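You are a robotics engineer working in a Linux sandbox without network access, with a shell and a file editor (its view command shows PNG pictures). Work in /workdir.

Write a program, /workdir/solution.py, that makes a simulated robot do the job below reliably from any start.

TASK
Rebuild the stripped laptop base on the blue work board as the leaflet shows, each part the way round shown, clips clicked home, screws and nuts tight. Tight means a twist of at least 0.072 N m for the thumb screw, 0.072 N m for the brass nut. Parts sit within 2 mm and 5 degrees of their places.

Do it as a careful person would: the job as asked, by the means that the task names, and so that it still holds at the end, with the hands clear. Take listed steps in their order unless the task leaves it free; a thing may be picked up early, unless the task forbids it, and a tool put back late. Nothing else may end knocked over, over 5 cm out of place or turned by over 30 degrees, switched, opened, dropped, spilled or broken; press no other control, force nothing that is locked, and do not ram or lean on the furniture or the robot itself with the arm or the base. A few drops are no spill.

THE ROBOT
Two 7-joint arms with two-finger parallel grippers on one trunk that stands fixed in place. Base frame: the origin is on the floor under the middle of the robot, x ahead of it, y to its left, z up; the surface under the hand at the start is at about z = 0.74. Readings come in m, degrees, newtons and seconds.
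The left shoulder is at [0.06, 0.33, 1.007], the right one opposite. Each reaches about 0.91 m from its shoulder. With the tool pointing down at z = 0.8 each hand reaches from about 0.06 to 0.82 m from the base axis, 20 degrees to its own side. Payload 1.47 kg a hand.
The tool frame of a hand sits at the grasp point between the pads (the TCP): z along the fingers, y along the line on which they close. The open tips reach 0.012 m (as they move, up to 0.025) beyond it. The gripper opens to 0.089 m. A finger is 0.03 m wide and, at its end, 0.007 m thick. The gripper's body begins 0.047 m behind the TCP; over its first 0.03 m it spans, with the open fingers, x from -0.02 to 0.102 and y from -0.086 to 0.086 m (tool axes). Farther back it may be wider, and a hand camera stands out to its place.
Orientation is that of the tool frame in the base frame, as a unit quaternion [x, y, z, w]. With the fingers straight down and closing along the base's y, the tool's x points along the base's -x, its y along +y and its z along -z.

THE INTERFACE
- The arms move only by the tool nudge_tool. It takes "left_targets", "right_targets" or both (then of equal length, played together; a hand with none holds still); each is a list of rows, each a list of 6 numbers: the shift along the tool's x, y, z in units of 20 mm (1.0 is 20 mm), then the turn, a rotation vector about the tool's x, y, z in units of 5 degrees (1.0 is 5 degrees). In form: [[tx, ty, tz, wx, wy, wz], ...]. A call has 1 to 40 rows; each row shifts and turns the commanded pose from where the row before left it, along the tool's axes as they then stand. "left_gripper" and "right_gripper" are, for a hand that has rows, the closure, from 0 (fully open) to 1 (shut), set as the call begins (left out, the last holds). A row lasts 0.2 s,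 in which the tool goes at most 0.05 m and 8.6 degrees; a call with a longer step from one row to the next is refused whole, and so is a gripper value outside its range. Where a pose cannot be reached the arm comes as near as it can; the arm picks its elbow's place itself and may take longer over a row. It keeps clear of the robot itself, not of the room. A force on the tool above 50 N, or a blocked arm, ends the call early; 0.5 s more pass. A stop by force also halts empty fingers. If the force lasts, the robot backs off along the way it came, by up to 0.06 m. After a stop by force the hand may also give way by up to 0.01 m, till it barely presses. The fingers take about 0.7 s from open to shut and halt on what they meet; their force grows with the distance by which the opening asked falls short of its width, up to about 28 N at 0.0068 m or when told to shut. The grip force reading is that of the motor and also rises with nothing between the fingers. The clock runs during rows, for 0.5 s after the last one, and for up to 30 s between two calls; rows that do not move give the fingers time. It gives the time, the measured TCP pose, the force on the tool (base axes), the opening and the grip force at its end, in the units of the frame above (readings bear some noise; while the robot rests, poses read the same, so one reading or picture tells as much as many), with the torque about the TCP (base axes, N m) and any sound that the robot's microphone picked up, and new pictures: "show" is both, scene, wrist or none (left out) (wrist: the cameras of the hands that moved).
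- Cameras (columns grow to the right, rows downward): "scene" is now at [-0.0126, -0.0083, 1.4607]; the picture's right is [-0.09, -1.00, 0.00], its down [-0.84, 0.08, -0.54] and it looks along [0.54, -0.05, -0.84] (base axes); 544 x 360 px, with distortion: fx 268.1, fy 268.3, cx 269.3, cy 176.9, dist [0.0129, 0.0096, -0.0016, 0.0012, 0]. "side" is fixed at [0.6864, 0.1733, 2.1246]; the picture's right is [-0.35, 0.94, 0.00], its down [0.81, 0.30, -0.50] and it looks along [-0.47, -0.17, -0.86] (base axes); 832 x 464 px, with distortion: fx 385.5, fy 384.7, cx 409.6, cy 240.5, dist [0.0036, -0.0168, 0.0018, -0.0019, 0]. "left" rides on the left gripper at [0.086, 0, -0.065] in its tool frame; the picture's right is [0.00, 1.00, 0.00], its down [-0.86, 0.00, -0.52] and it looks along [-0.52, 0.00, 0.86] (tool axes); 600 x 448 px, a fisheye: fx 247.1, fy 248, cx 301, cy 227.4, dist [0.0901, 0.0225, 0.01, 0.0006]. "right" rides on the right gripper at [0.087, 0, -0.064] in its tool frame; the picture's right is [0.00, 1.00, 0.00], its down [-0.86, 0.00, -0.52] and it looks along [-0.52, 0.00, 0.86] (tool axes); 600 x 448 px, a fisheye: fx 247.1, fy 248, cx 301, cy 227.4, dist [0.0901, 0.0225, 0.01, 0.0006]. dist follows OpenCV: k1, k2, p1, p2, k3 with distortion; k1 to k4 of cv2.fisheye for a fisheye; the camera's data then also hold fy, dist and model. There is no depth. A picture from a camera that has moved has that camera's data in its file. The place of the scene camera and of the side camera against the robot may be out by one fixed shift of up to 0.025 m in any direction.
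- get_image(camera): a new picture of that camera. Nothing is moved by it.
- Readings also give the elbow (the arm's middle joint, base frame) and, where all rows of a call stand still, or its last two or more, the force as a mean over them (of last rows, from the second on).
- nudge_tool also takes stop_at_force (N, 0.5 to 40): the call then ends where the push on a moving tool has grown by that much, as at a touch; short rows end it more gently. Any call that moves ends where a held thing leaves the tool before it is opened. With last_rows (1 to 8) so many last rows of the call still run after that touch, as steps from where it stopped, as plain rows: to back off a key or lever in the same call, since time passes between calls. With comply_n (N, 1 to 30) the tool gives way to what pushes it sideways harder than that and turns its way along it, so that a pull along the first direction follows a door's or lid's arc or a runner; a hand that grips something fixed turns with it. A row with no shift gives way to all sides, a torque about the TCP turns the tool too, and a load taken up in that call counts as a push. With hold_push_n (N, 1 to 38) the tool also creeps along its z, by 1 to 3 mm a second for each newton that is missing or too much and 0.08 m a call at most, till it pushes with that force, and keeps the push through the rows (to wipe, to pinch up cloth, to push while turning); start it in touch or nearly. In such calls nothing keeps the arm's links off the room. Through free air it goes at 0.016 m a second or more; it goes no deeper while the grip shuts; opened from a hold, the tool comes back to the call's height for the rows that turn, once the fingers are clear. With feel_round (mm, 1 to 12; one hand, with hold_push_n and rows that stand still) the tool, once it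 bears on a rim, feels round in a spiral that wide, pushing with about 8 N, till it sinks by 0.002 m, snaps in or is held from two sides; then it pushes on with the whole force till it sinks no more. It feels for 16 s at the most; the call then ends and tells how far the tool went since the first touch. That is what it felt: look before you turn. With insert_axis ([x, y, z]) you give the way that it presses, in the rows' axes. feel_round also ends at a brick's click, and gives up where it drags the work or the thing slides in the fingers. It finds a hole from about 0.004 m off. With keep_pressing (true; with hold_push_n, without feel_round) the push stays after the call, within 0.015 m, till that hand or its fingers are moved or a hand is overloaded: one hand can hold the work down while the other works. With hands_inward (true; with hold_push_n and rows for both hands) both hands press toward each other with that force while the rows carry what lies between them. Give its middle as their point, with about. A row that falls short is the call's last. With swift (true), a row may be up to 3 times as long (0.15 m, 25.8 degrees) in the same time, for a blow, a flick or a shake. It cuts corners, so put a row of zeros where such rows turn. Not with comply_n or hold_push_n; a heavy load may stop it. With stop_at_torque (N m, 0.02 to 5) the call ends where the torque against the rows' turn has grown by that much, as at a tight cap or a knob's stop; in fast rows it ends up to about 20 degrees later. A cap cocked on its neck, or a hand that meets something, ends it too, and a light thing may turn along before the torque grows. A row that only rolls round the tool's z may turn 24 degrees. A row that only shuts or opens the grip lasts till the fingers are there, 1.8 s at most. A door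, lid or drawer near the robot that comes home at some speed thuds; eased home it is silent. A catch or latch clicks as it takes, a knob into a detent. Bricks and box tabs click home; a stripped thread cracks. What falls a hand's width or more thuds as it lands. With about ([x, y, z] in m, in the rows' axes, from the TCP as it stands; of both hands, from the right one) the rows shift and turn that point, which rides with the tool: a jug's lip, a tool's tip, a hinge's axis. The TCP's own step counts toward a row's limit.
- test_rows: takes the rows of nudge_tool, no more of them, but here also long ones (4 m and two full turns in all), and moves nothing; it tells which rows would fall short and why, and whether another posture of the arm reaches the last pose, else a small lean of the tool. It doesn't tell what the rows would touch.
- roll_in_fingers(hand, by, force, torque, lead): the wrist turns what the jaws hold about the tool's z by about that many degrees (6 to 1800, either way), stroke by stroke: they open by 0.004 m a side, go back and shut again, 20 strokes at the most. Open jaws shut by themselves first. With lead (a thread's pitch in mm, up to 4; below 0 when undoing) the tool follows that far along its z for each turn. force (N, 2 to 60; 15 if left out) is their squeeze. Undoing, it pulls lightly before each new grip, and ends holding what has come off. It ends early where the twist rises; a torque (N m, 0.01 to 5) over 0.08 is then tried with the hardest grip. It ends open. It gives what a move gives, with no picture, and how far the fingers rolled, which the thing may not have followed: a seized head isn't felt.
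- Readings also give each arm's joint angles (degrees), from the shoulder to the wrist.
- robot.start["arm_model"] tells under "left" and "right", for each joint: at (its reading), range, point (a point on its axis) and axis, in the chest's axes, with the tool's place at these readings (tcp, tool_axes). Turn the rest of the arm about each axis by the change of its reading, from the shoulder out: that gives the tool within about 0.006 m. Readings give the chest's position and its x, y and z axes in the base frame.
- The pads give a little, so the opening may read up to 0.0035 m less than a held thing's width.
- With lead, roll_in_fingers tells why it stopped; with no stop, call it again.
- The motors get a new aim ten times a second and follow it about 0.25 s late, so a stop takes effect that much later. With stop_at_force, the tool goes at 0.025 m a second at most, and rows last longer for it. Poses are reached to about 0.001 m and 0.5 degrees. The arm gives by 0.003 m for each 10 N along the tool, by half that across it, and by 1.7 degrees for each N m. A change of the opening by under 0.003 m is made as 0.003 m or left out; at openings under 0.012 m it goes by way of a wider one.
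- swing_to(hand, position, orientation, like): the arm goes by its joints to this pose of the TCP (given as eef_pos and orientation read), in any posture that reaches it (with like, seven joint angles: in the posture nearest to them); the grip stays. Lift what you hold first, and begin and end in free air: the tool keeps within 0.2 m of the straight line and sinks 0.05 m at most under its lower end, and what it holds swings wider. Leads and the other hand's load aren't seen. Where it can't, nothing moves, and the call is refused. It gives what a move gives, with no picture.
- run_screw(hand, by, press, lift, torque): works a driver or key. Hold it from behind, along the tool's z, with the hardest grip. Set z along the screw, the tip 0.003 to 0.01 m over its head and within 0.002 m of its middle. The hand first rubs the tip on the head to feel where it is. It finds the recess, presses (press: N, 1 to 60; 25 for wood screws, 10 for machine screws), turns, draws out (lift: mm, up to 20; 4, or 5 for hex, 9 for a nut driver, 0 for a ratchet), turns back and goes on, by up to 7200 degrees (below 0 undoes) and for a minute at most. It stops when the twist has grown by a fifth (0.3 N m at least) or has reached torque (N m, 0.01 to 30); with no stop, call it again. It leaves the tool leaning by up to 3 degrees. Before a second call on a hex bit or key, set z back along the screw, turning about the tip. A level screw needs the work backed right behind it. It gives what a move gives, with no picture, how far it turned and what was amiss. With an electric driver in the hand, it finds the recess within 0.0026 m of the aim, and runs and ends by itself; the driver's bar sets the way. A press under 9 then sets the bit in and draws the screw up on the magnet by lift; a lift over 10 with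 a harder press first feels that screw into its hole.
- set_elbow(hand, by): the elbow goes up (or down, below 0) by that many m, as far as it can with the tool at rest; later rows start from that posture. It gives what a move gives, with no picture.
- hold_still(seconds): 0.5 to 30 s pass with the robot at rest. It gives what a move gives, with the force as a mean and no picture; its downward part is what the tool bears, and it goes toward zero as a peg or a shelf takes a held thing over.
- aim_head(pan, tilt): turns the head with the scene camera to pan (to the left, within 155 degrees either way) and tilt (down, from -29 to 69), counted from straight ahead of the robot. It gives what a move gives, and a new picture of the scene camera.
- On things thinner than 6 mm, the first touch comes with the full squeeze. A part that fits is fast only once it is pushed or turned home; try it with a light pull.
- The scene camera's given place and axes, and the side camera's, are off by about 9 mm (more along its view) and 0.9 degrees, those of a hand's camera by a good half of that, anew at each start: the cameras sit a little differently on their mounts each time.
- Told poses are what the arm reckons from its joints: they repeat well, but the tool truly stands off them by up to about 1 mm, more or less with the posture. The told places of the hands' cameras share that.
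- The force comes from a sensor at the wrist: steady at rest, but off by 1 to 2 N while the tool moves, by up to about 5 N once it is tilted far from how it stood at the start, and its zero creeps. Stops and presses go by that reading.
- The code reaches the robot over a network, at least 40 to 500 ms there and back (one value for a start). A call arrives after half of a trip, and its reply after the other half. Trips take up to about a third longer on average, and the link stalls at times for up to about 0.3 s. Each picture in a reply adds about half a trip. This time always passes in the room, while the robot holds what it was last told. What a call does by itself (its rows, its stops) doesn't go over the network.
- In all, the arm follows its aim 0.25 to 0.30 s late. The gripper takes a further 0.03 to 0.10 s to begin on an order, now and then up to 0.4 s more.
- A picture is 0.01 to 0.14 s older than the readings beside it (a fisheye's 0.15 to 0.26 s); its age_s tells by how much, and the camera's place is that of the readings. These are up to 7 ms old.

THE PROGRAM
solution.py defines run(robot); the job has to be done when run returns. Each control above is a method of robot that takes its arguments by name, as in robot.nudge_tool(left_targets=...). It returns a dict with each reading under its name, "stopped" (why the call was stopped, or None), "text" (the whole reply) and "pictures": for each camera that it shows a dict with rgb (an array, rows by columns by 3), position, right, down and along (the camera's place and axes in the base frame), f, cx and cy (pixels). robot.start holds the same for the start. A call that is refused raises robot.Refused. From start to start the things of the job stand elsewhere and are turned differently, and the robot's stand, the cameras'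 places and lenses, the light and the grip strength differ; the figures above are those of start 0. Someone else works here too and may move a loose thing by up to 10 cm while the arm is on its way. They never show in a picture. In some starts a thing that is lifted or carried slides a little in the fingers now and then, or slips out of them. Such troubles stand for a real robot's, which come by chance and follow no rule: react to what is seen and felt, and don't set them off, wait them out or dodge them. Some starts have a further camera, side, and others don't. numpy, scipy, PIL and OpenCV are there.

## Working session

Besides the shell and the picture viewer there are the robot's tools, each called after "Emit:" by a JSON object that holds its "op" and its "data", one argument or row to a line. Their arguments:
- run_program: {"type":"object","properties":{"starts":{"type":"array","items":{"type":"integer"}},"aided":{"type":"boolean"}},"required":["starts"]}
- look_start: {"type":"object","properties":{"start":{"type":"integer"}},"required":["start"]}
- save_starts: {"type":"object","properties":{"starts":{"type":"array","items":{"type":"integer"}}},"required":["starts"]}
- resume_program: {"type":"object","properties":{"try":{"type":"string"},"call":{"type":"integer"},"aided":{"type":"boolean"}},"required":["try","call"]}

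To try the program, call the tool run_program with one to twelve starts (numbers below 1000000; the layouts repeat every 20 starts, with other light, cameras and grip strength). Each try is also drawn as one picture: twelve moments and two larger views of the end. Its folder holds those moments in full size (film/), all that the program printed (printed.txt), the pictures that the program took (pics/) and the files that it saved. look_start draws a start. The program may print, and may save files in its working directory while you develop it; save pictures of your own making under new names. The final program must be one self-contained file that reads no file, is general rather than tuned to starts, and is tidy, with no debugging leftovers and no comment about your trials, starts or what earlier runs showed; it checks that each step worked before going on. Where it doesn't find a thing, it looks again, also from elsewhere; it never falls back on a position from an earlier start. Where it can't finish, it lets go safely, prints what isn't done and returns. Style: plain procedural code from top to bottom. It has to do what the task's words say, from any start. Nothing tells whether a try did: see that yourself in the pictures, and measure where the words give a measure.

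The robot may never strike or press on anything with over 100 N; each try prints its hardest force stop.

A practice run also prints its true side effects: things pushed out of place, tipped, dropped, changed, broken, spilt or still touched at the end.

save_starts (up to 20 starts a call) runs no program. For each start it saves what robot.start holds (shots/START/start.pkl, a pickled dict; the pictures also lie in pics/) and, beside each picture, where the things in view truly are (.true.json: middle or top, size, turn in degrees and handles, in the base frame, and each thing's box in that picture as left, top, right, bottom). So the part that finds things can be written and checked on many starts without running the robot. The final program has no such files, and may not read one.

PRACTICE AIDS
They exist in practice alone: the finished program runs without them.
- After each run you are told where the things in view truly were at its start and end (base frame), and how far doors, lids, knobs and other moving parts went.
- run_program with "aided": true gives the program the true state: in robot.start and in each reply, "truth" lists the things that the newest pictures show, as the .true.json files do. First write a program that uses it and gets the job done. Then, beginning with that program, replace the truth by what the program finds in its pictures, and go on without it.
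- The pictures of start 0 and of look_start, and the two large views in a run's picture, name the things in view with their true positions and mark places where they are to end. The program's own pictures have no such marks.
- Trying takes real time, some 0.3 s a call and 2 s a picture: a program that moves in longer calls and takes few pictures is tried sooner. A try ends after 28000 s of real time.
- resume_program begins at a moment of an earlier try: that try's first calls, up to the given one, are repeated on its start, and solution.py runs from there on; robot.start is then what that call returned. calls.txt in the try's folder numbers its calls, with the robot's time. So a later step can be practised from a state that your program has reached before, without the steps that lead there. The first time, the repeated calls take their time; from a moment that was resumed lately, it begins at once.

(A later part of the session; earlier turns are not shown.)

```bash
cd /workdir/dev; cat p9_handle.py; cat devhead.py mkrun.py ts.py
```

```text
# ---------------------------------------------------------------- taking things

def look_at(hand, thing):
    return account_for([look(hand)], thing)[0]


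def above(hand, thing, tool):
    """A pose with the camera close over a thing, and the wrist turned as for the given pose of the tool."""
    point = middle_of(thing["name"], thing["pose"]) if thing["name"] != "heat sink" else carry(thing["pose"], [40, -22, 0])
    height = max(corners_of(SHAPES[thing["name"]], thing["pose"])[:, 2].max(), level_of_board() + 15) + 42
    pose = shift(*point[:2], height) @ turn("z", yaw_of(tool @ DOWN)) @ DOWN
    return clear_of_things(within_reach(hand, pose @ shift(-70, 0, 0)), FULL_GAP, 10)


def look_round(hand, thing):
    """Pictures of a small thing from all sides."""
    views, wrists = [], (35, 130, 230, 325)
    for wrist in wrists if present_wrist_angle(hand) < 180 else wrists[::-1]:
        pose = upright(hand, middle_of(thing["name"], thing["pose"]) + [0, 0, 45], wrist)
        move({hand: [clear_of_things(within_reach(hand, pose), FULL_GAP, 10)]}, rest=2)
        views.append(look_at(hand, thing))
    return views


def approach(thing, seat):
    """Looks closely at a thing till a hand stands right over it, ready to take it. Returns the plan, or None."""
    name, plan = thing["name"], plan_grasp(thing, seat, HANDS)
    hand = plan["hand"]
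    take_turn(hand)
    travel(hand, above(hand, thing, plan["tool"]), FULL_GAP)
    views = [look_at(hand, thing)]
    for _ in range(5):
        sighting = examine(thing, views)
        if sighting["rating"] > 2 and name == "jack" and len(views) == 1 and (sighting["rating"] < 3.5 or tilt_of(sighting["pose"]) > 30):
            views += look_round(hand, thing)
            sighting = examine(thing, views)
        if len(views) > 1 and agreement_with(name, sighting["pose"], views[-1]) < 0.25:
            note("moved?", agreement_with(name, sighting["pose"], views[-1]))
            views = views[-1:]
            sighting = examine(thing, views)
        if sighting["rating"] < 2:
            return None
        thing["pose"] = sighting["pose"]
        plan = plan_grasp(thing, seat, [hand])
        ready = clear_of_things(plan["tool"] @ shift(0, 0, -22), plan["gap"] + 25, 4)
        note("plan", plan["hand"], plan["purpose"], plan["held"], plan["gap"], plan["cost"], agreement_with(name, sighting["pose"], views[-1]))
        if len(views) > 1 and close(ready, tool_pose(hand), 8, 12):
            move({hand: [ready @ shift(0, 0, 3)]}, {hand: plan["gap"]}, stride=4, rest=1)
            return plan
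        travel(hand, ready, min(plan["gap"] + 25, FULL_GAP))
        views.append(look_at(hand, thing))
    return None


def holds(plan):
    return max(plan["width"] - 3, 0.8) < gap_of(plan["hand"]) < plan["width"] + 2


def take(thing, plan):
    """Closes the hand on a thing, and notes how the thing sits in it."""
    hand = plan["hand"]
    short = advance(hand, plan["tool"], 4, 4)
    note("down", short, (inverse(plan["tool"]) @ tool_pose(hand))[:3, 3], gap_of(hand), reading(hand, "force"))
    if short < 1.5:
        set_gap(hand, max(plan["width"] - 8, 0))
        error = inverse(tool_pose(hand)) @ plan["tool"]
        note("shut", error, gap_of(hand), reading(hand, "force"), reading(hand, "grasp_force"))
        if holds(plan):
            plan["grip"] = shift(error[0, 3], 0, error[2, 3]) @ turn("y", rotation_of(error)[1]) @ inverse(plan["held"])
            plan["seen"] = seen_in_hand(thing, plan["grip"], look(hand))[0]
            return True
        set_gap(hand, plan["gap"])
    thing.setdefault("failed", []).append((plan["tool"], plan["gap"]))
    withdraw(hand, 30)
    return False


def seen_in_hand(thing, grip, view):
    """The pose in the tool's frame at which a view shows a held thing, and how well it agrees."""
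    pose, agreement = fit(SHAPES[thing["name"]], view["tool"] @ grip, [view], [2, 0.5, 1.5, 1, 3, 1], (6, 3, 2, 1.5), view["tool"])
    note("in hand", (inverse(view["tool"]) @ pose - grip)[:3, 3], rotation_of(inverse(view["tool"]) @ pose @ inverse(grip)), agreement)
    return inverse(view["tool"]) @ pose, agreement


def bring(thing, plan, pose):
    """Carries a held thing to a pose of the tool. Tells whether it is still in the hand."""
    hand = plan["hand"]
    depth = tool_pose(hand)[2, 3] - corners_of(SHAPES[thing["name"]], tool_pose(hand) @ plan["grip"])[:, 2].min()
    travel(hand, pose, height=65 + depth, stride=30)
    thing["pose"] = tool_pose(hand) @ plan["grip"]
    if not holds(plan):
        thing["pose"][2, 3] = level_of_board()
    return holds(plan)


def release(plan):
    set_gap(plan["hand"], plan["width"] + 4.5)
    withdraw(plan["hand"], 24, 2)


def lay_down(thing, plan, seat):
    """Lays a held thing on a free part of the board; with the hand leaning far over, it topples upright."""
    name, hand = thing["name"], plan["hand"]
    place = free_place(thing, hand, seat)
    pose = upright(hand, place, 180) @ turn("y", 65 if plan["purpose"] == "tip" else 0)
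    lying = pose @ plan["grip"]
    pose = shift(*(place - middle_of(name, lying))[:2], place[2] + 0.7 - corners_of(SHAPES[name], lying)[:, 2].min()) @ pose
    withdraw(hand, 12)
    if bring(thing, plan, shift(0, 0, 20) @ pose):
        advance(hand, pose, 4, 4)
        note("laid", (tool_pose(hand) - pose)[:3, 3], reading(hand, "force"))
        thing["pose"] = laid_flat(name, tool_pose(hand) @ plan["grip"])
        thing["pose"][2, 3] += place[2] - corners_of(SHAPES[name], thing["pose"])[:, 2].min()
        release(plan)


def hand_over(thing, plan):
    """Lets the other hand take a held screw by its head, from along its axis. Returns that hand's plan, or None."""
    giver, taker = plan["hand"], other_hand(plan["hand"])
    withdraw(giver, 12)
    if not bring(thing, plan, shift(430, 0, level_of_board() + 125) @ turn("z", -90 * side_of(giver)) @ DOWN @ turn("y", -45)):
        return None
    grip, views = GRIPS["screw"][0], []
    for x, z in ((-70, -35), (0, -22)):
        thing["pose"] = frame(thing["pose"][:3, 3], thing["pose"][:3, 2], [1, 0, 0])
        held = grip_pose(grip, 90)
        travel(taker, thing["pose"] @ held @ shift(x, 0, z), 45)
        views.append(look(taker))
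        thing["pose"], agreement = fit(SHAPES["screw"], thing["pose"], views, [3, 3, 3, 1, 1, 0.01], (9, 5, 3, 1.5), thing["pose"],
                                       [(fingers(gap_of(giver), 0.6), tool_pose(giver))])
        note("offered", (thing["pose"] - tool_pose(giver) @ plan["grip"])[:3, 3], agreement, inverse(thing["pose"] @ held) @ tool_pose(taker))
    held = grip_pose((0, 0, 4 if world.get("shank") else 6.2, *grip[3:]), 90)
    new = {"hand": taker, "held": held, "tool": thing["pose"] @ held, "width": grip[4], "gap": grip[4] + 8, "purpose": "put"}
    move({taker: [new["tool"] @ shift(0, 0, -15)]}, {taker: new["gap"]}, stride=4, rest=1)
    if take(thing, new):
        look(giver)
        set_gap(giver, 22)
        move({giver: [aim_of(giver) @ shift(30, 0, -10)]}, stride=10)
        park(giver)
        return new
    park(taker)
    lay_down(thing, plan, thing["pose"])
    return None


# ---------------------------------------------------------------- fitting parts

def refit_host(step, views, extra=()):
    """Fits the base or the mainboard to views from near a seat, and lets all that is fitted follow."""
    host = host_of(step)
    blockers = [(SHAPES[t["name"]], t["pose"]) for t in world["things"] if t.get("fitted") and t is not host and t["name"] != "base"]
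    pose, agreement = fit(SHAPES[host["name"]], host["pose"], views, [2, 2, 0.6, 0.15, 0.15, 0.6], (6, 3, 2, 1.5), blockers=blockers + list(extra))
    note("host", host["name"], (pose @ shift(*step[2]))[:3, 3] - seat_of(step)[:3, 3], rotation_of(inverse(host["pose"]) @ pose), agreement)
    if agreement > 0.3:
        change = pose @ inverse(host["pose"])
        for thing in world["things"]:
            if thing.get("fitted") or thing is world["base"]:
                thing["pose"] = change @ thing["pose"]


def put(thing, step, plan):
    name, hand, entry = thing["name"], plan["hand"], step[3]
    wrist = 300 if name in ("screw", "nut") else present_wrist_angle(hand)
    turned = turn("z", best_turn(name, hand, seat_of(step), inverse(plan["grip"]), wrist)[1])
    if name == "cell":
        turned = turn("z", best_turn("speaker", hand, seat_of(step) @ turn("z", 45 - yaw_of(inverse(plan["grip"]) @ DOWN)), inverse(plan["grip"]), wrist)[1] + 45 - yaw_of(inverse(plan["grip"]) @ DOWN))

    def goal(height):
        return shift(0, 0, height) @ seat_of(step) @ turned @ inverse(plan["grip"])

    withdraw(hand, 12)
    views, blockers = [], []
    for pose in (within_reach(hand, goal(entry + 32) @ shift(-55, 0, 0)), goal(entry + 7)):
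        if views:
            move({hand: [goal(entry + 32), pose]}, stride=30, rest=2)
        elif not bring(thing, plan, pose):
            return False
        views.append(look(hand))
        views[-1]["blockers"].append((SHAPES[name], views[-1]["tool"] @ plan["grip"]))
    seen, agreement = seen_in_hand(thing, plan["grip"], {**views[-1], "blockers": views[-1]["blockers"][:1]})
    slip = seen @ inverse(plan["seen"])
    note("slip", (seen - plan["seen"])[:3, 3], rotation_of(slip), gap_of(hand))
    if name in ("mainboard", "heat sink"):
        plan["grip"] = seen
    elif not close(seen, plan["seen"], 0.8, 2):
        plan["grip"] = slip @ plan["grip"]
    refit_host(step, views)
    move({hand: [goal(entry + 2)]}, stride=4)
    where = lambda: inverse(seat_of(step) @ turned) @ tool_pose(hand) @ plan["grip"]
    note("hover", where())
    advance(hand, goal(-5), 4, 1.5)
    note("touch", where(), reading(hand, "force"), reading(hand, "moment"))
    thing["pose"] = tool_pose(hand) @ plan["grip"]
    plan["turned"] = turned
    return finish(thing, step, plan, where)


def finish(thing, step, plan, where):
    name, hand, clicks = thing["name"], plan["hand"], world["clicks"]
    if name in ("screw", "nut"):
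        return try_thread(thing, step, plan, where)
    if where()[2, 3] > 3 and name not in ("radio card", "processor", "cell", "heat sink"):
        look(hand)
        reply = ask("nudge_tool", **{f"{hand}_targets": [STILL] * 3}, hold_push_n=10, feel_round=2.5)
        note("felt", where(), reading(hand, "force"))
        ask("nudge_tool", **{f"{hand}_targets": [STILL] * 3}, hold_push_n=1)
        note("eased", where(), reading(hand, "force"))
    if name not in ("radio card", "processor", "cell", "heat sink", "mainboard"):
        advance(hand, aim_of(hand) @ shift(0, 0, 16), 32, 1.5)
        note("pushed", where(), reading(hand, "force"), gap_of(hand))
    look(hand)
    set_gap(hand, plan["width"] + 4.5)
    note("opened", where(), reading(hand, "force"))
    withdraw(hand, 24, 2)
    thing.update(pose=seat_of(step) @ plan["turned"])
    error = check(thing, step, plan)
    if name in PRESSES and world["clicks"] == clicks and math.hypot(*error[:2, 3]) < 2.5:
        bearing, gap, top = PRESSES[name]
        poses = [thing["pose"] @ shift(0, 0, top + tip_length(gap)) @ turn("z", bearing + 90 + flip) @ DOWN for flip in (0, 180)]
        pose = min(poses, key=lambda pose: effort(hand, pose))
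        travel(hand, pose @ shift(0, 0, -12), gap, 3)
        for force in (4, 30, 40):
            if world["clicks"] == clicks:
                advance(hand, aim_of(hand) @ shift(0, 0, 22), force, 1.5)
                note("press", force, (tool_pose(hand) - pose)[:3, 3], reading(hand, "force"))
                move({hand: [aim_of(hand) @ shift(0, 0, -2)]}, stride=2)
        withdraw(hand, 24, 2)
        check(thing, step, plan)
    thing["fitted"] = True
    return True


def check(thing, step, plan):
    name, hand = thing["name"], plan["hand"]
    views = [look(hand)]
    travel(hand, above(hand, thing, tool_pose(hand)), FULL_GAP)
    views.append(look(hand))
    refit_host(step, views, [(SHAPES[name], thing["pose"])])
    seen, agreement = fit(SHAPES[name], seat_of(step) @ plan["turned"], views, [2, 2, 2, 2, 2, 3], (8, 4, 2, 1.5))
    error = inverse(seat_of(step)) @ seen @ inverse(plan["turned"])
    note("CHECK", name, error, agreement, true_place(name, seen))
    thing["pose"] = seen if name in ("mainboard", "heat sink") else seat_of(step) @ plan["turned"]
    return error


def try_thread(thing, step, plan, where):
    name, hand = thing["name"], plan["hand"]
    look(hand)
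    reply = ask("nudge_tool", **{f"{hand}_targets": [STILL] * 3}, hold_push_n=6, feel_round=2)
    note("felt", where(), reading(hand, "force"))
    look(hand)
    for _ in range(2):
        ask("nudge_tool", **{f"{hand}_targets": [[0, 0, 0, 0, 0, 3]] * 7}, hold_push_n=4)
        note("turned", where(), reading(hand, "force"), reading(hand, "moment"))
    ask("nudge_tool", **{f"{hand}_targets": [STILL] * 3}, hold_push_n=1)
    note("eased", where(), reading(hand, "force"))
    look(hand)
    set_gap(hand, plan["width"] + 6)
    note("opened", where(), reading(hand, "force"))
    for attempt in range(4):
        withdraw(hand, 24, 2)
        pose = shift(*(seat_of(step) @ shift(0, 0, 10))[:3, 3]) @ turn("z", yaw_of(tool_pose(hand) @ DOWN)) @ DOWN @ shift(0, 0, -tip_length(0))
        look(hand)
        move({hand: [pose @ shift(0, 0, -14)]}, {hand: 0}, rest=4)
        top = advance(hand, pose @ shift(0, 0, 3), 3, 1.5) - 3
        note("TOP", top, true_place(name, seat_of(step)))
        if attempt == 3 or attempt and "twist" in reply["text"] and top < 1: break
        move({hand: [pose @ shift(0, 0, -top - 5)]})
        set_gap(hand, plan["width"] + 8)
        depth = 4 if name == "nut" else min(top + 2.5, 4.5)
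        note("grip depth", depth, advance(hand, pose @ shift(0, 0, -top + depth - 0.7), 4))
        reply = ask("roll_in_fingers", hand=hand, by=720, force=25, torque=0.1, lead=0.5)
        note("rolled", (tool_pose(hand) - pose)[:3, 3], gap_of(hand), reading(hand, "force"))
    withdraw(hand, 24, 2)
    thing.update(pose=seat_of(step), fitted=True)
    return True


def do_step(step):
    """Finds a part and fits it, beginning anew from wherever it lies if something goes wrong."""
    name = step[0]
    loose = [thing for thing in world["things"] if thing["name"] == name and not thing.get("fitted")]
    thing = min(loose, key=lambda thing: math.dist(thing["pose"][:2, 3], seat_of(step)[:2, 3]), default=None)
    for _ in range(5):
        thing = thing or look_for(name)
        plan = thing and approach(thing, seat_of(step))
        if thing and not plan:
            world["things"] = [other for other in world["things"] if other is not thing]
            thing = look_for(name, middle_of(name, thing["pose"]))
        elif thing and take(thing, plan):
            if plan["purpose"] == "offer":
                plan = hand_over(thing, plan)
            if plan and plan["purpose"] != "put":
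                lay_down(thing, plan, seat_of(step))
            elif plan and put(thing, step, plan):
                return True
    return False



import pickle, time, traceback, zlib, base64
np.set_printoptions(precision=2, suppress=True, linewidth=200)
DEV = {"calls": 0, "pics": 0, "t0": time.time(), "keys": set()}
def show(x):
    if isinstance(x, np.ndarray) and x.shape == (4, 4): return f"[{x[:3,3]} r{rotation_of(x).round(1)}]"
    if isinstance(x, (float, np.floating)): return f"{x:.2f}"
    return str(x)
def note(*items):
    with open("log.txt", "a") as f: f.write(f"{DEV['calls']:4d} p{DEV['pics']:03d} {world['readings']['time']:6.1f} " + " ".join(show(x) for x in items) + "\n")
_ask = ask
def ask(control, **arguments):
    DEV["calls"] += 1
    reply = _ask(control, **arguments)
    with open("replies.txt", "a") as f: f.write(f"#{DEV['calls']} {control} { {k: (len(v) if 'targets' in k else v) for k, v in arguments.items()} }\n{reply['text']}\n")
    if "truth" in reply: DEV["truth"] = reply["truth"]
    odd = [l for l in reply["text"].splitlines() if not l.startswith(("time", "left_", "right_", "chest", "head pan", "left joints", "right joints", "taken")) and "as much as was asked" not in l and l.strip()]
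    if odd and control != "get_image": note("   !!", control, " | ".join(odd)[:300])
    return reply
_look = look
def look(camera):
    view = _look(camera)
    DEV["pics"] += 1
    keep = {k: v for k, v in view.items() if k not in ("picture", "tones", "usual")}
    keep["png"] = cv2.imencode(".png", view["picture"].astype(np.uint8))[1]
    keep["things"] = world.get("things"); keep["truth"] = DEV.pop("truth", None); DEV["last"] = keep["truth"]; keep["gap"] = gap_of(camera) if camera in HANDS else 0
    pickle.dump(keep, open(f"p{DEV['pics']:03d}.pkl", "wb"))
    return view
def save_state(tag):
    pickle.dump({**{k: v for k, v in world.items() if k not in ("robot", "rays", "readings")}, "dev": dict(DEV), "arm_model": world["readings"]["arm_model"]}, open(f"state_{tag}.pkl", "wb"))
    note("STATE", tag, "real", round(time.time() - DEV["t0"]))
def begin(robot, state=None):
    world.update(robot=robot, readings=dict(robot.start), mounts={}, rays={}, aims={}, clicks=0)
    if state:
        state = pickle.loads(zlib.decompress(base64.b64decode(state)))
        DEV.update(state.pop("dev"), t0=time.time()); world["readings"].setdefault("arm_model", state.pop("arm_model")); world.update(state)
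def layout(robot):
    return min(range(20), key=lambda i: np.abs(np.array(LEFT0[i]) - robot.start["left_eef_pos"][:2]).sum() + np.abs(np.array(RIGHT0[i]) - robot.start["right_eef_pos"][:2]).sum())
LEFT0=[[0.4585, 0.0592], [0.443, 0.1347], [0.4449, 0.1281], [0.3911, 0.2476], [0.4453, 0.123], [0.4014, 0.2306], [0.4541, 0.4521], [0.3797, 0.2662], [0.4179, 0.3115], [0.4389, 0.1459], [0.4365, 0.153], [0.4457, 0.1246], [0.5137, 0.3527], [0.3791, 0.0994], [0.4695, 0.2282], [0.4174, 0.1999], [0.4487, 0.1146], [0.4032, 0.2276], [0.4194, 0.1954], [0.3621, 0.1504]]
RIGHT0=[[0.4277, -0.3881], [0.3568, -0.1607], [0.3937, -0.2439], [0.3893, -0.0488], [0.4071, -0.2205], [0.431, -0.1688], [0.4607, -0.0426], [0.4325, -0.1648], [0.3814, -0.0894], [0.396, -0.2402], [0.4288, -0.1741], [0.4361, -0.1571], [0.4603, -0.0446], [0.4003, -0.2313], [0.4591, -0.1857], [0.4308, -0.1716], [0.4291, -0.3414], [0.4617, -0.1922], [0.4502, -0.1084], [0.537, -0.2983]]
TRUE_NAMES = {'speaker':'laptop speaker','mainboard':'laptop mainboard'}
def true_place(name, pose):
    things = DEV.get("last") or []
    things = things["things"] if isinstance(things, dict) else things
    near = [t for t in things if name in t["name"] and "base" not in t["name"]]
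    if not near: return ""
    t = min(near, key=lambda t: math.dist(np.array(t["centre"]) * 1000, pose[:3, 3]))
    o = OFFS[world["layout"]]
    return f"TRUE {np.array(t['centre']) * 1000 - [490 + o[0], -80 + o[1], 751]} yaw {t.get('yaw')} tilt {t.get('tilt')}"
OFFS={0:(0,0),1:(-50,100),11:(-50,100),2:(100,50),3:(100,200),4:(-50,150),5:(50,150),8:(50,150),12:(50,150),6:(0,200),18:(0,200),7:(100,150),9:(50,50),10:(100,100),15:(100,100),17:(100,100),13:(-50,0),14:(50,100),16:(100,0),19:(0,50)}
"""python mkrun.py 'plan dict' [states: L=path ...] -> e_run.py"""
import sys,pickle,zlib,base64
plans=sys.argv[1]; states={}
for a in sys.argv[2:]:
    L,p=a.split('='); st=pickle.load(open('/workdir/runs/'+p,'rb'))
    st['dev']={k:st['dev'][k] for k in ('calls','pics')}
    if 'stock' in p and L.endswith('f'): st['dev']={'calls':0,'pics':0}; st['fresh']=True; st['aims']={}
    states[int(L.rstrip('f'))]=base64.b64encode(zlib.compress(pickle.dumps(st))).decode()
open('/workdir/dev/e_run.py','w').write(f'''STATES={states!r}
PLANS={plans}
def run(robot):
    L = list(STATES)[0] if len(PLANS) == 1 and STATES else layout(robot)
    begin(robot, STATES.get(L)); world["layout"] = L
    try:
        if L not in STATES:
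            take_stock(); save_state("stock")
        elif world.pop("fresh", None):
            if not any(t["name"] == "support" for t in world["things"]): world["things"] += [pad_under(t) for t in world["things"] if t["name"] in RESTS]
            for hand in HANDS: ease_posture(hand, overlooking(hand, on_base(-160, 400 * side_of(hand), 0), 200))
        for i in PLANS[L]:
            if isinstance(i, str): exec(i); continue
            note("STEP", i, STEPS[i][0]); ok = do_step(STEPS[i]); save_state(i)
            if not ok: print("FAILED", i, STEPS[i][0])
    except Exception:
        traceback.print_exc()
''')
"""stock search offline: python ts.py run..."""
from data import *
LOG=[]
core.note=lambda *a: LOG.append(a)
def stock_views(run):
    st=pickle.load(open(f'/workdir/runs/{run}/state_stock.pkl','rb')); world.clear(); world.update(mounts=st['mounts'],rays={},base=st['base'],things=[st['base']])
    st['base']['fitted']=True
    vs=[pic(run,n) for n in (1,2,6,7,*range(11,23))]
    vs=[remounted(v,world['mounts'][v['camera']]) for v in vs]
    pose,ag=fit(SHAPES['board'],st['base']['pose'],vs,[2,2,0.01,0.01,0.01,0.5],(5,3,2,1.5))
    world['board']={'name':'board','pose':pose}
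    explain('base',world['base']['pose'],vs,3000)
    return vs,ag
ORDER=("mainboard", "battery", "drive", "fan", "heat sink", "foam", "memory", "port card", "switch card","processor", "radio card", "cell", "speaker", "nut", "jack", "sticker", "screw", "pad")
if __name__=='__main__':
  for run in sys.argv[1:]:
    s=int(run.split('start')[1]); t0=time.time(); vs,ag=stock_views(run)
    for name in ORDER: search(name,vs,max(1,sum(st[0]==name for st in STEPS)))
    T=truth(s); out=[]
    for t in world['things']:
        if t['name'] in SMALL:
            d=min([(np.linalg.norm(box_middle(t['name'],t['pose'])-c),tl) for n,c,y,tl in T if n==t['name']],default=(99,0))
            out.append(f"{t['name'][:2]} {t['rating']:.1f} e{d[0]:.0f} t{tilt_of(t['pose']):.0f}/{d[1]}")
    miss=[n for n,c,y,tl in T if not any(t['name']==n and np.linalg.norm(box_middle(n,t['pose'])-c)<12 for t in world['things'])]
    print(run,f"{time.time()-t0:.0f}s board",(world['board']['pose']-true_base(s))[:3,3].round(1),round(yaw_of(world['board']['pose']),2),round(ag,2),'|',', '.join(out),'MISS',miss)
```

```bash
cd /workdir/runs; ls; cat 01*/replies.txt 009*/replies.txt | grep -v -E '^(#|time|left_|right_|chest|head pan|left joints|right joints|taken)' | sed -E 's/[0-9]+(\.[0-9]+)?/N/g' | cut -c1-420 | sort | uniq -c | sort -rn | head -70
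```

```text
002_start3
003_start0
004_start0
005_start0
006_start0
007_start0
008_start0
008_start2
008_start3
008_start4
008_start5
008_start9
009_start0
009_start1
009_start10
009_start13
009_start16
009_start19
009_start3
009_start6
010_start2
010_start3
010_start4
010_start5
010_start6
010_start7
010_start8
011_start0
011_start1
011_start10
011_start13
011_start16
011_start19
011_start2
011_start3
011_start4
011_start6
011_start9
    108 stopped in row N (right hand): the force on the tool changed by as much as was asked; the commanded pose now lies on the row's line, as far along as the tool got
     95 stopped in row N (left hand): the force on the tool changed by as much as was asked; the commanded pose now lies on the row's line, as far along as the tool got
     51 right hand out of reach, approached as far as the arm can: row N (row N: the arm would meet the robot's body; short by N m and N degrees)
     38 stops so far: N, the hardest at N N
     21 strokes: N
     21 fingers rolled: N
     17 heard: snap
      6 stopped: the jaws are shut, and hold nothing
      6 stopped in row N (right hand): the held thing left the tool; the commanded pose is now the measured one
      5 stops so far: N
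      4 the right tool went since the first touch: [-N, -N, -N]
      4 the left forearm leant on something, up to N N
      4 stopped: the twist at the wrist rose to the torque asked for
      4 stopped in row N (right hand): it sank and bears again, or is held from two sides; the commanded pose is now the measured one
      2 the right tool went since the first touch: [-N, N, -N]
      2 stopped in row N (left hand): the arm was blocked (forearm on something outside); the commanded pose is now the measured one
      2 right hand out of reach, approached as far as the arm can: row N (row N: joint N, N at its end (N is at the shoulder); short by N m and N degrees)
      2 left hand out of reach, approached as far as the arm can: row N (row N: the arm would meet the other arm; short by N m and N degrees)
      1 the right tool went since the first touch: [N, N, -N]
      1 the right tool went since the first touch: [N, -N, N]
      1 the right tool went since the first touch: [-N, N, N]
      1 the left tool went since the first touch: [-N, N, N]
      1 the left tool went since the first touch: [-N, N, -N]
      1 the left tool went since the first touch: [-N, -N, N]
      1 stopped: the grip shut on nothing
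      1 stopped in row N (right hand): the arm was blocked (hand on the other arm); the commanded pose is now the measured one
      1 stopped in row N (left hand): the held thing left the tool; the commanded pose is now the measured one
      1 stopped in row N (left hand): the force on the tool passed its limit at N N (the readings are from after the stop); the commanded pose is now the measured one
      1 stopped in row N (left hand): the force on the tool passed its limit at N N (the readings are from after the stop) (hand on the other arm); the commanded pose is now the measured one
      1 stopped in row N (left hand): it sank and bears again, or is held from two sides; the commanded pose is now the measured one
      1 heard: pop
```

```bash
cd /workdir/dev; cat data.py rep.py; ls ../runs/011_start*/ | head -60
```

```text
import sys,glob,pickle,time,json,re; sys.path.insert(0,'/workdir/dev')
import core
from core import *
import view as V
np.set_printoptions(precision=2,suppress=True,linewidth=170)
O={0:(0,0),1:(-50,100),11:(-50,100),2:(100,50),3:(100,200),4:(-50,150),5:(50,150),8:(50,150),12:(50,150),6:(0,200),18:(0,200),7:(100,150),9:(50,50),10:(100,100),15:(100,100),17:(100,100),13:(-50,0),14:(50,100),16:(100,0),19:(0,50)}
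def true_base(s): return shift(490+O[s%20][0],-80+O[s%20][1],751)
def begin(start):
    world.clear(); world.update(readings=dict(start),mounts={},rays={},aims={},clicks=0)
def load(run,pat='v*.pkl'):
    out=[]
    for f in sorted(glob.glob(f'/workdir/runs/{run}/{pat}')):
        p,r=pickle.load(open(f,'rb')); world['readings'].update(r); n=f.split('/')[-1][:-4]
        v=make_view(n.split('_')[-1],p); v['name']=n; v['rgb']=p['rgb']; out.append(v)
    return out
def overlay(view,items,c,size,N=300,g=0.75):
    p=dict(view,rgb=view['picture'].astype(np.uint8),position=view['pose'][:3,3]/1000,right=view['pose'][:3,0],down=view['pose'][:3,1],along=view['pose'][:3,2])
    c=np.array(c)/1000; size/=1000
    im=V.fv(p,c,size,size/N,g); o,ex,ey,n=V.facing(p,c,size,size/N); d=c-p['position']; d/=np.linalg.norm(d)
    for solids,pose in items:
        pts=carry(pose,outline(solids,pose,view)[0])/1000
        r=pts-p['position']; q=p['position']+r*((c-p['position'])@d/(r@d))[:,None]-o
        for u,v in zip(q@ex/(ex@ex),q@ey/(ey@ey)):
            if 0<=u<n-1 and 0<=v<n-1: im[int(v+.5),int(u+.5)]=(255,0,255)
    return im
NAMES={'laptop speaker':'speaker','red port card':'port card','orange switch card':'switch card','laptop mainboard':'mainboard','socket processor':'processor','laptop heat sink':'heat sink','laptop fan':'fan','power jack':'jack','small drive':'drive','thumb screw':'screw','brass nut':'nut','laptop memory':'memory','radio card':'radio card','clock cell':'cell','long battery':'battery'}
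def truth(s):
    out=[]
    for f in glob.glob(f'/workdir/shots/{s%20}/pics/*.true.json'):
        for t in json.load(open(f))['things']:
            n=[v for k,v in NAMES.items() if k in t['name'] or t['name'].endswith(v)]
            if n and not any(o[0]==n[0] and math.dist(o[1],np.array(t['centre'])*1000)<3 for o in out): out.append((n[0],np.array(t['centre'])*1000,t.get('yaw'),t.get('tilt')))
    return out
def box_middle(name,pose):
    c=corners_of(SHAPES[name]); return carry(pose,(c.min(0)+c.max(0))/2)
def survey008(s):
    M=pickle.load(open('/workdir/dev/mounts008.pkl','rb')); run=f'008_start{s}'; begin(pickle.load(open(f'/workdir/runs/{run}/start.pkl','rb')))
    for h in HANDS: world['mounts'][h]=M[s,h][0]
    return load(run),M[s,'left'][1]
def pic(run,n):
    k=pickle.load(open(f'/workdir/runs/{run}/p{n:03d}.pkl','rb')); rgb=cv2.imdecode(k['png'],1)
    v=dict(k,picture=rgb.astype(np.float32),rgb=rgb,name=f'p{n}'); v['tones']=tones_of(v['picture'])
    world.setdefault('rays',{})
    if v['camera'] not in world['rays']: world['rays'][v['camera']]=lines_of_sight(v)
    return v
def raw(run,ns,cols=2,scale=1.0,g=0.75,crop=None):
    ims=[]
    for n in ns:
        r,n=(n if isinstance(n,tuple) else (run,n))
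        im=V.gam(pic(r,n)['rgb'],g)
        if crop: im=im[crop[1]:crop[3],crop[0]:crop[2]]
        im=cv2.resize(im,None,fx=scale,fy=scale,interpolation=cv2.INTER_CUBIC); cv2.putText(im,f'{r} p{n}',(5,15),0,0.5,(255,255,0)); ims.append(im)
    V.sheet(ims,cols)
"""python rep.py run first last [hand] : compact replies"""
import sys,re
run,a,b=sys.argv[1],int(sys.argv[2]),int(sys.argv[3])
for blk in ('\n'+open(f'/workdir/runs/{run}/replies.txt').read()).split('\n#')[1:]:
    L=blk.splitlines(); n=int(L[0].split()[0])
    if not a<=n<=b or 'get_image' in L[0]: continue
    head=re.sub(r"(\d\.\d\d)\d+",r"\1",L[0]).replace("'","").replace('nudge_tool ','').replace('_targets','')
    d=dict(l.split(': ',1) for l in L[1:] if ': ' in l)
    h=sys.argv[4] if len(sys.argv)>4 else 'left' if 'left' in L[0] else 'right'
    odd=[l for l in L[1:] if not l.startswith(('time','left_','right_','chest','head pan','left joints','right joints')) and l.strip()]
    p=[round(1000*x,1) for x in eval(d[h+'_eef_pos'])] if h+'_eef_pos' in d else None
    print(head[:90],'t',d.get('time'),p,'F',d.get(h+'_force'),'M',d.get(h+'_moment'),'gap',d.get(h+'_finger_gap'),*([d.get(h+'_joint angles')] if len(sys.argv)>5 else []),' | '.join(odd)[:260])
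../runs/011_start0/:
calls.txt
film
film.png
log.txt
p001.pkl
p002.pkl
p003.pkl
p004.pkl
p005.pkl
p006.pkl
p007.pkl
p008.pkl
p009.pkl
p010.pkl
p011.pkl
p012.pkl
p013.pkl
p014.pkl
p015.pkl
p016.pkl
p017.pkl
p018.pkl
p019.pkl
p020.pkl
p021.pkl
p022.pkl
p023.pkl
p024.pkl
p025.pkl
p026.pkl
p027.pkl
p028.pkl
p029.pkl
p030.pkl
p031.pkl
p032.pkl
p033.pkl
p034.pkl
p035.pkl
p036.pkl
p037.pkl
p038.pkl
p039.pkl
p040.pkl
p041.pkl
p042.pkl
p043.pkl
p044.pkl
p045.pkl
p046.pkl
p047.pkl
p048.pkl
p049.pkl
p050.pkl
p051.pkl
p052.pkl
p053.pkl
p054.pkl
p055.pkl
```

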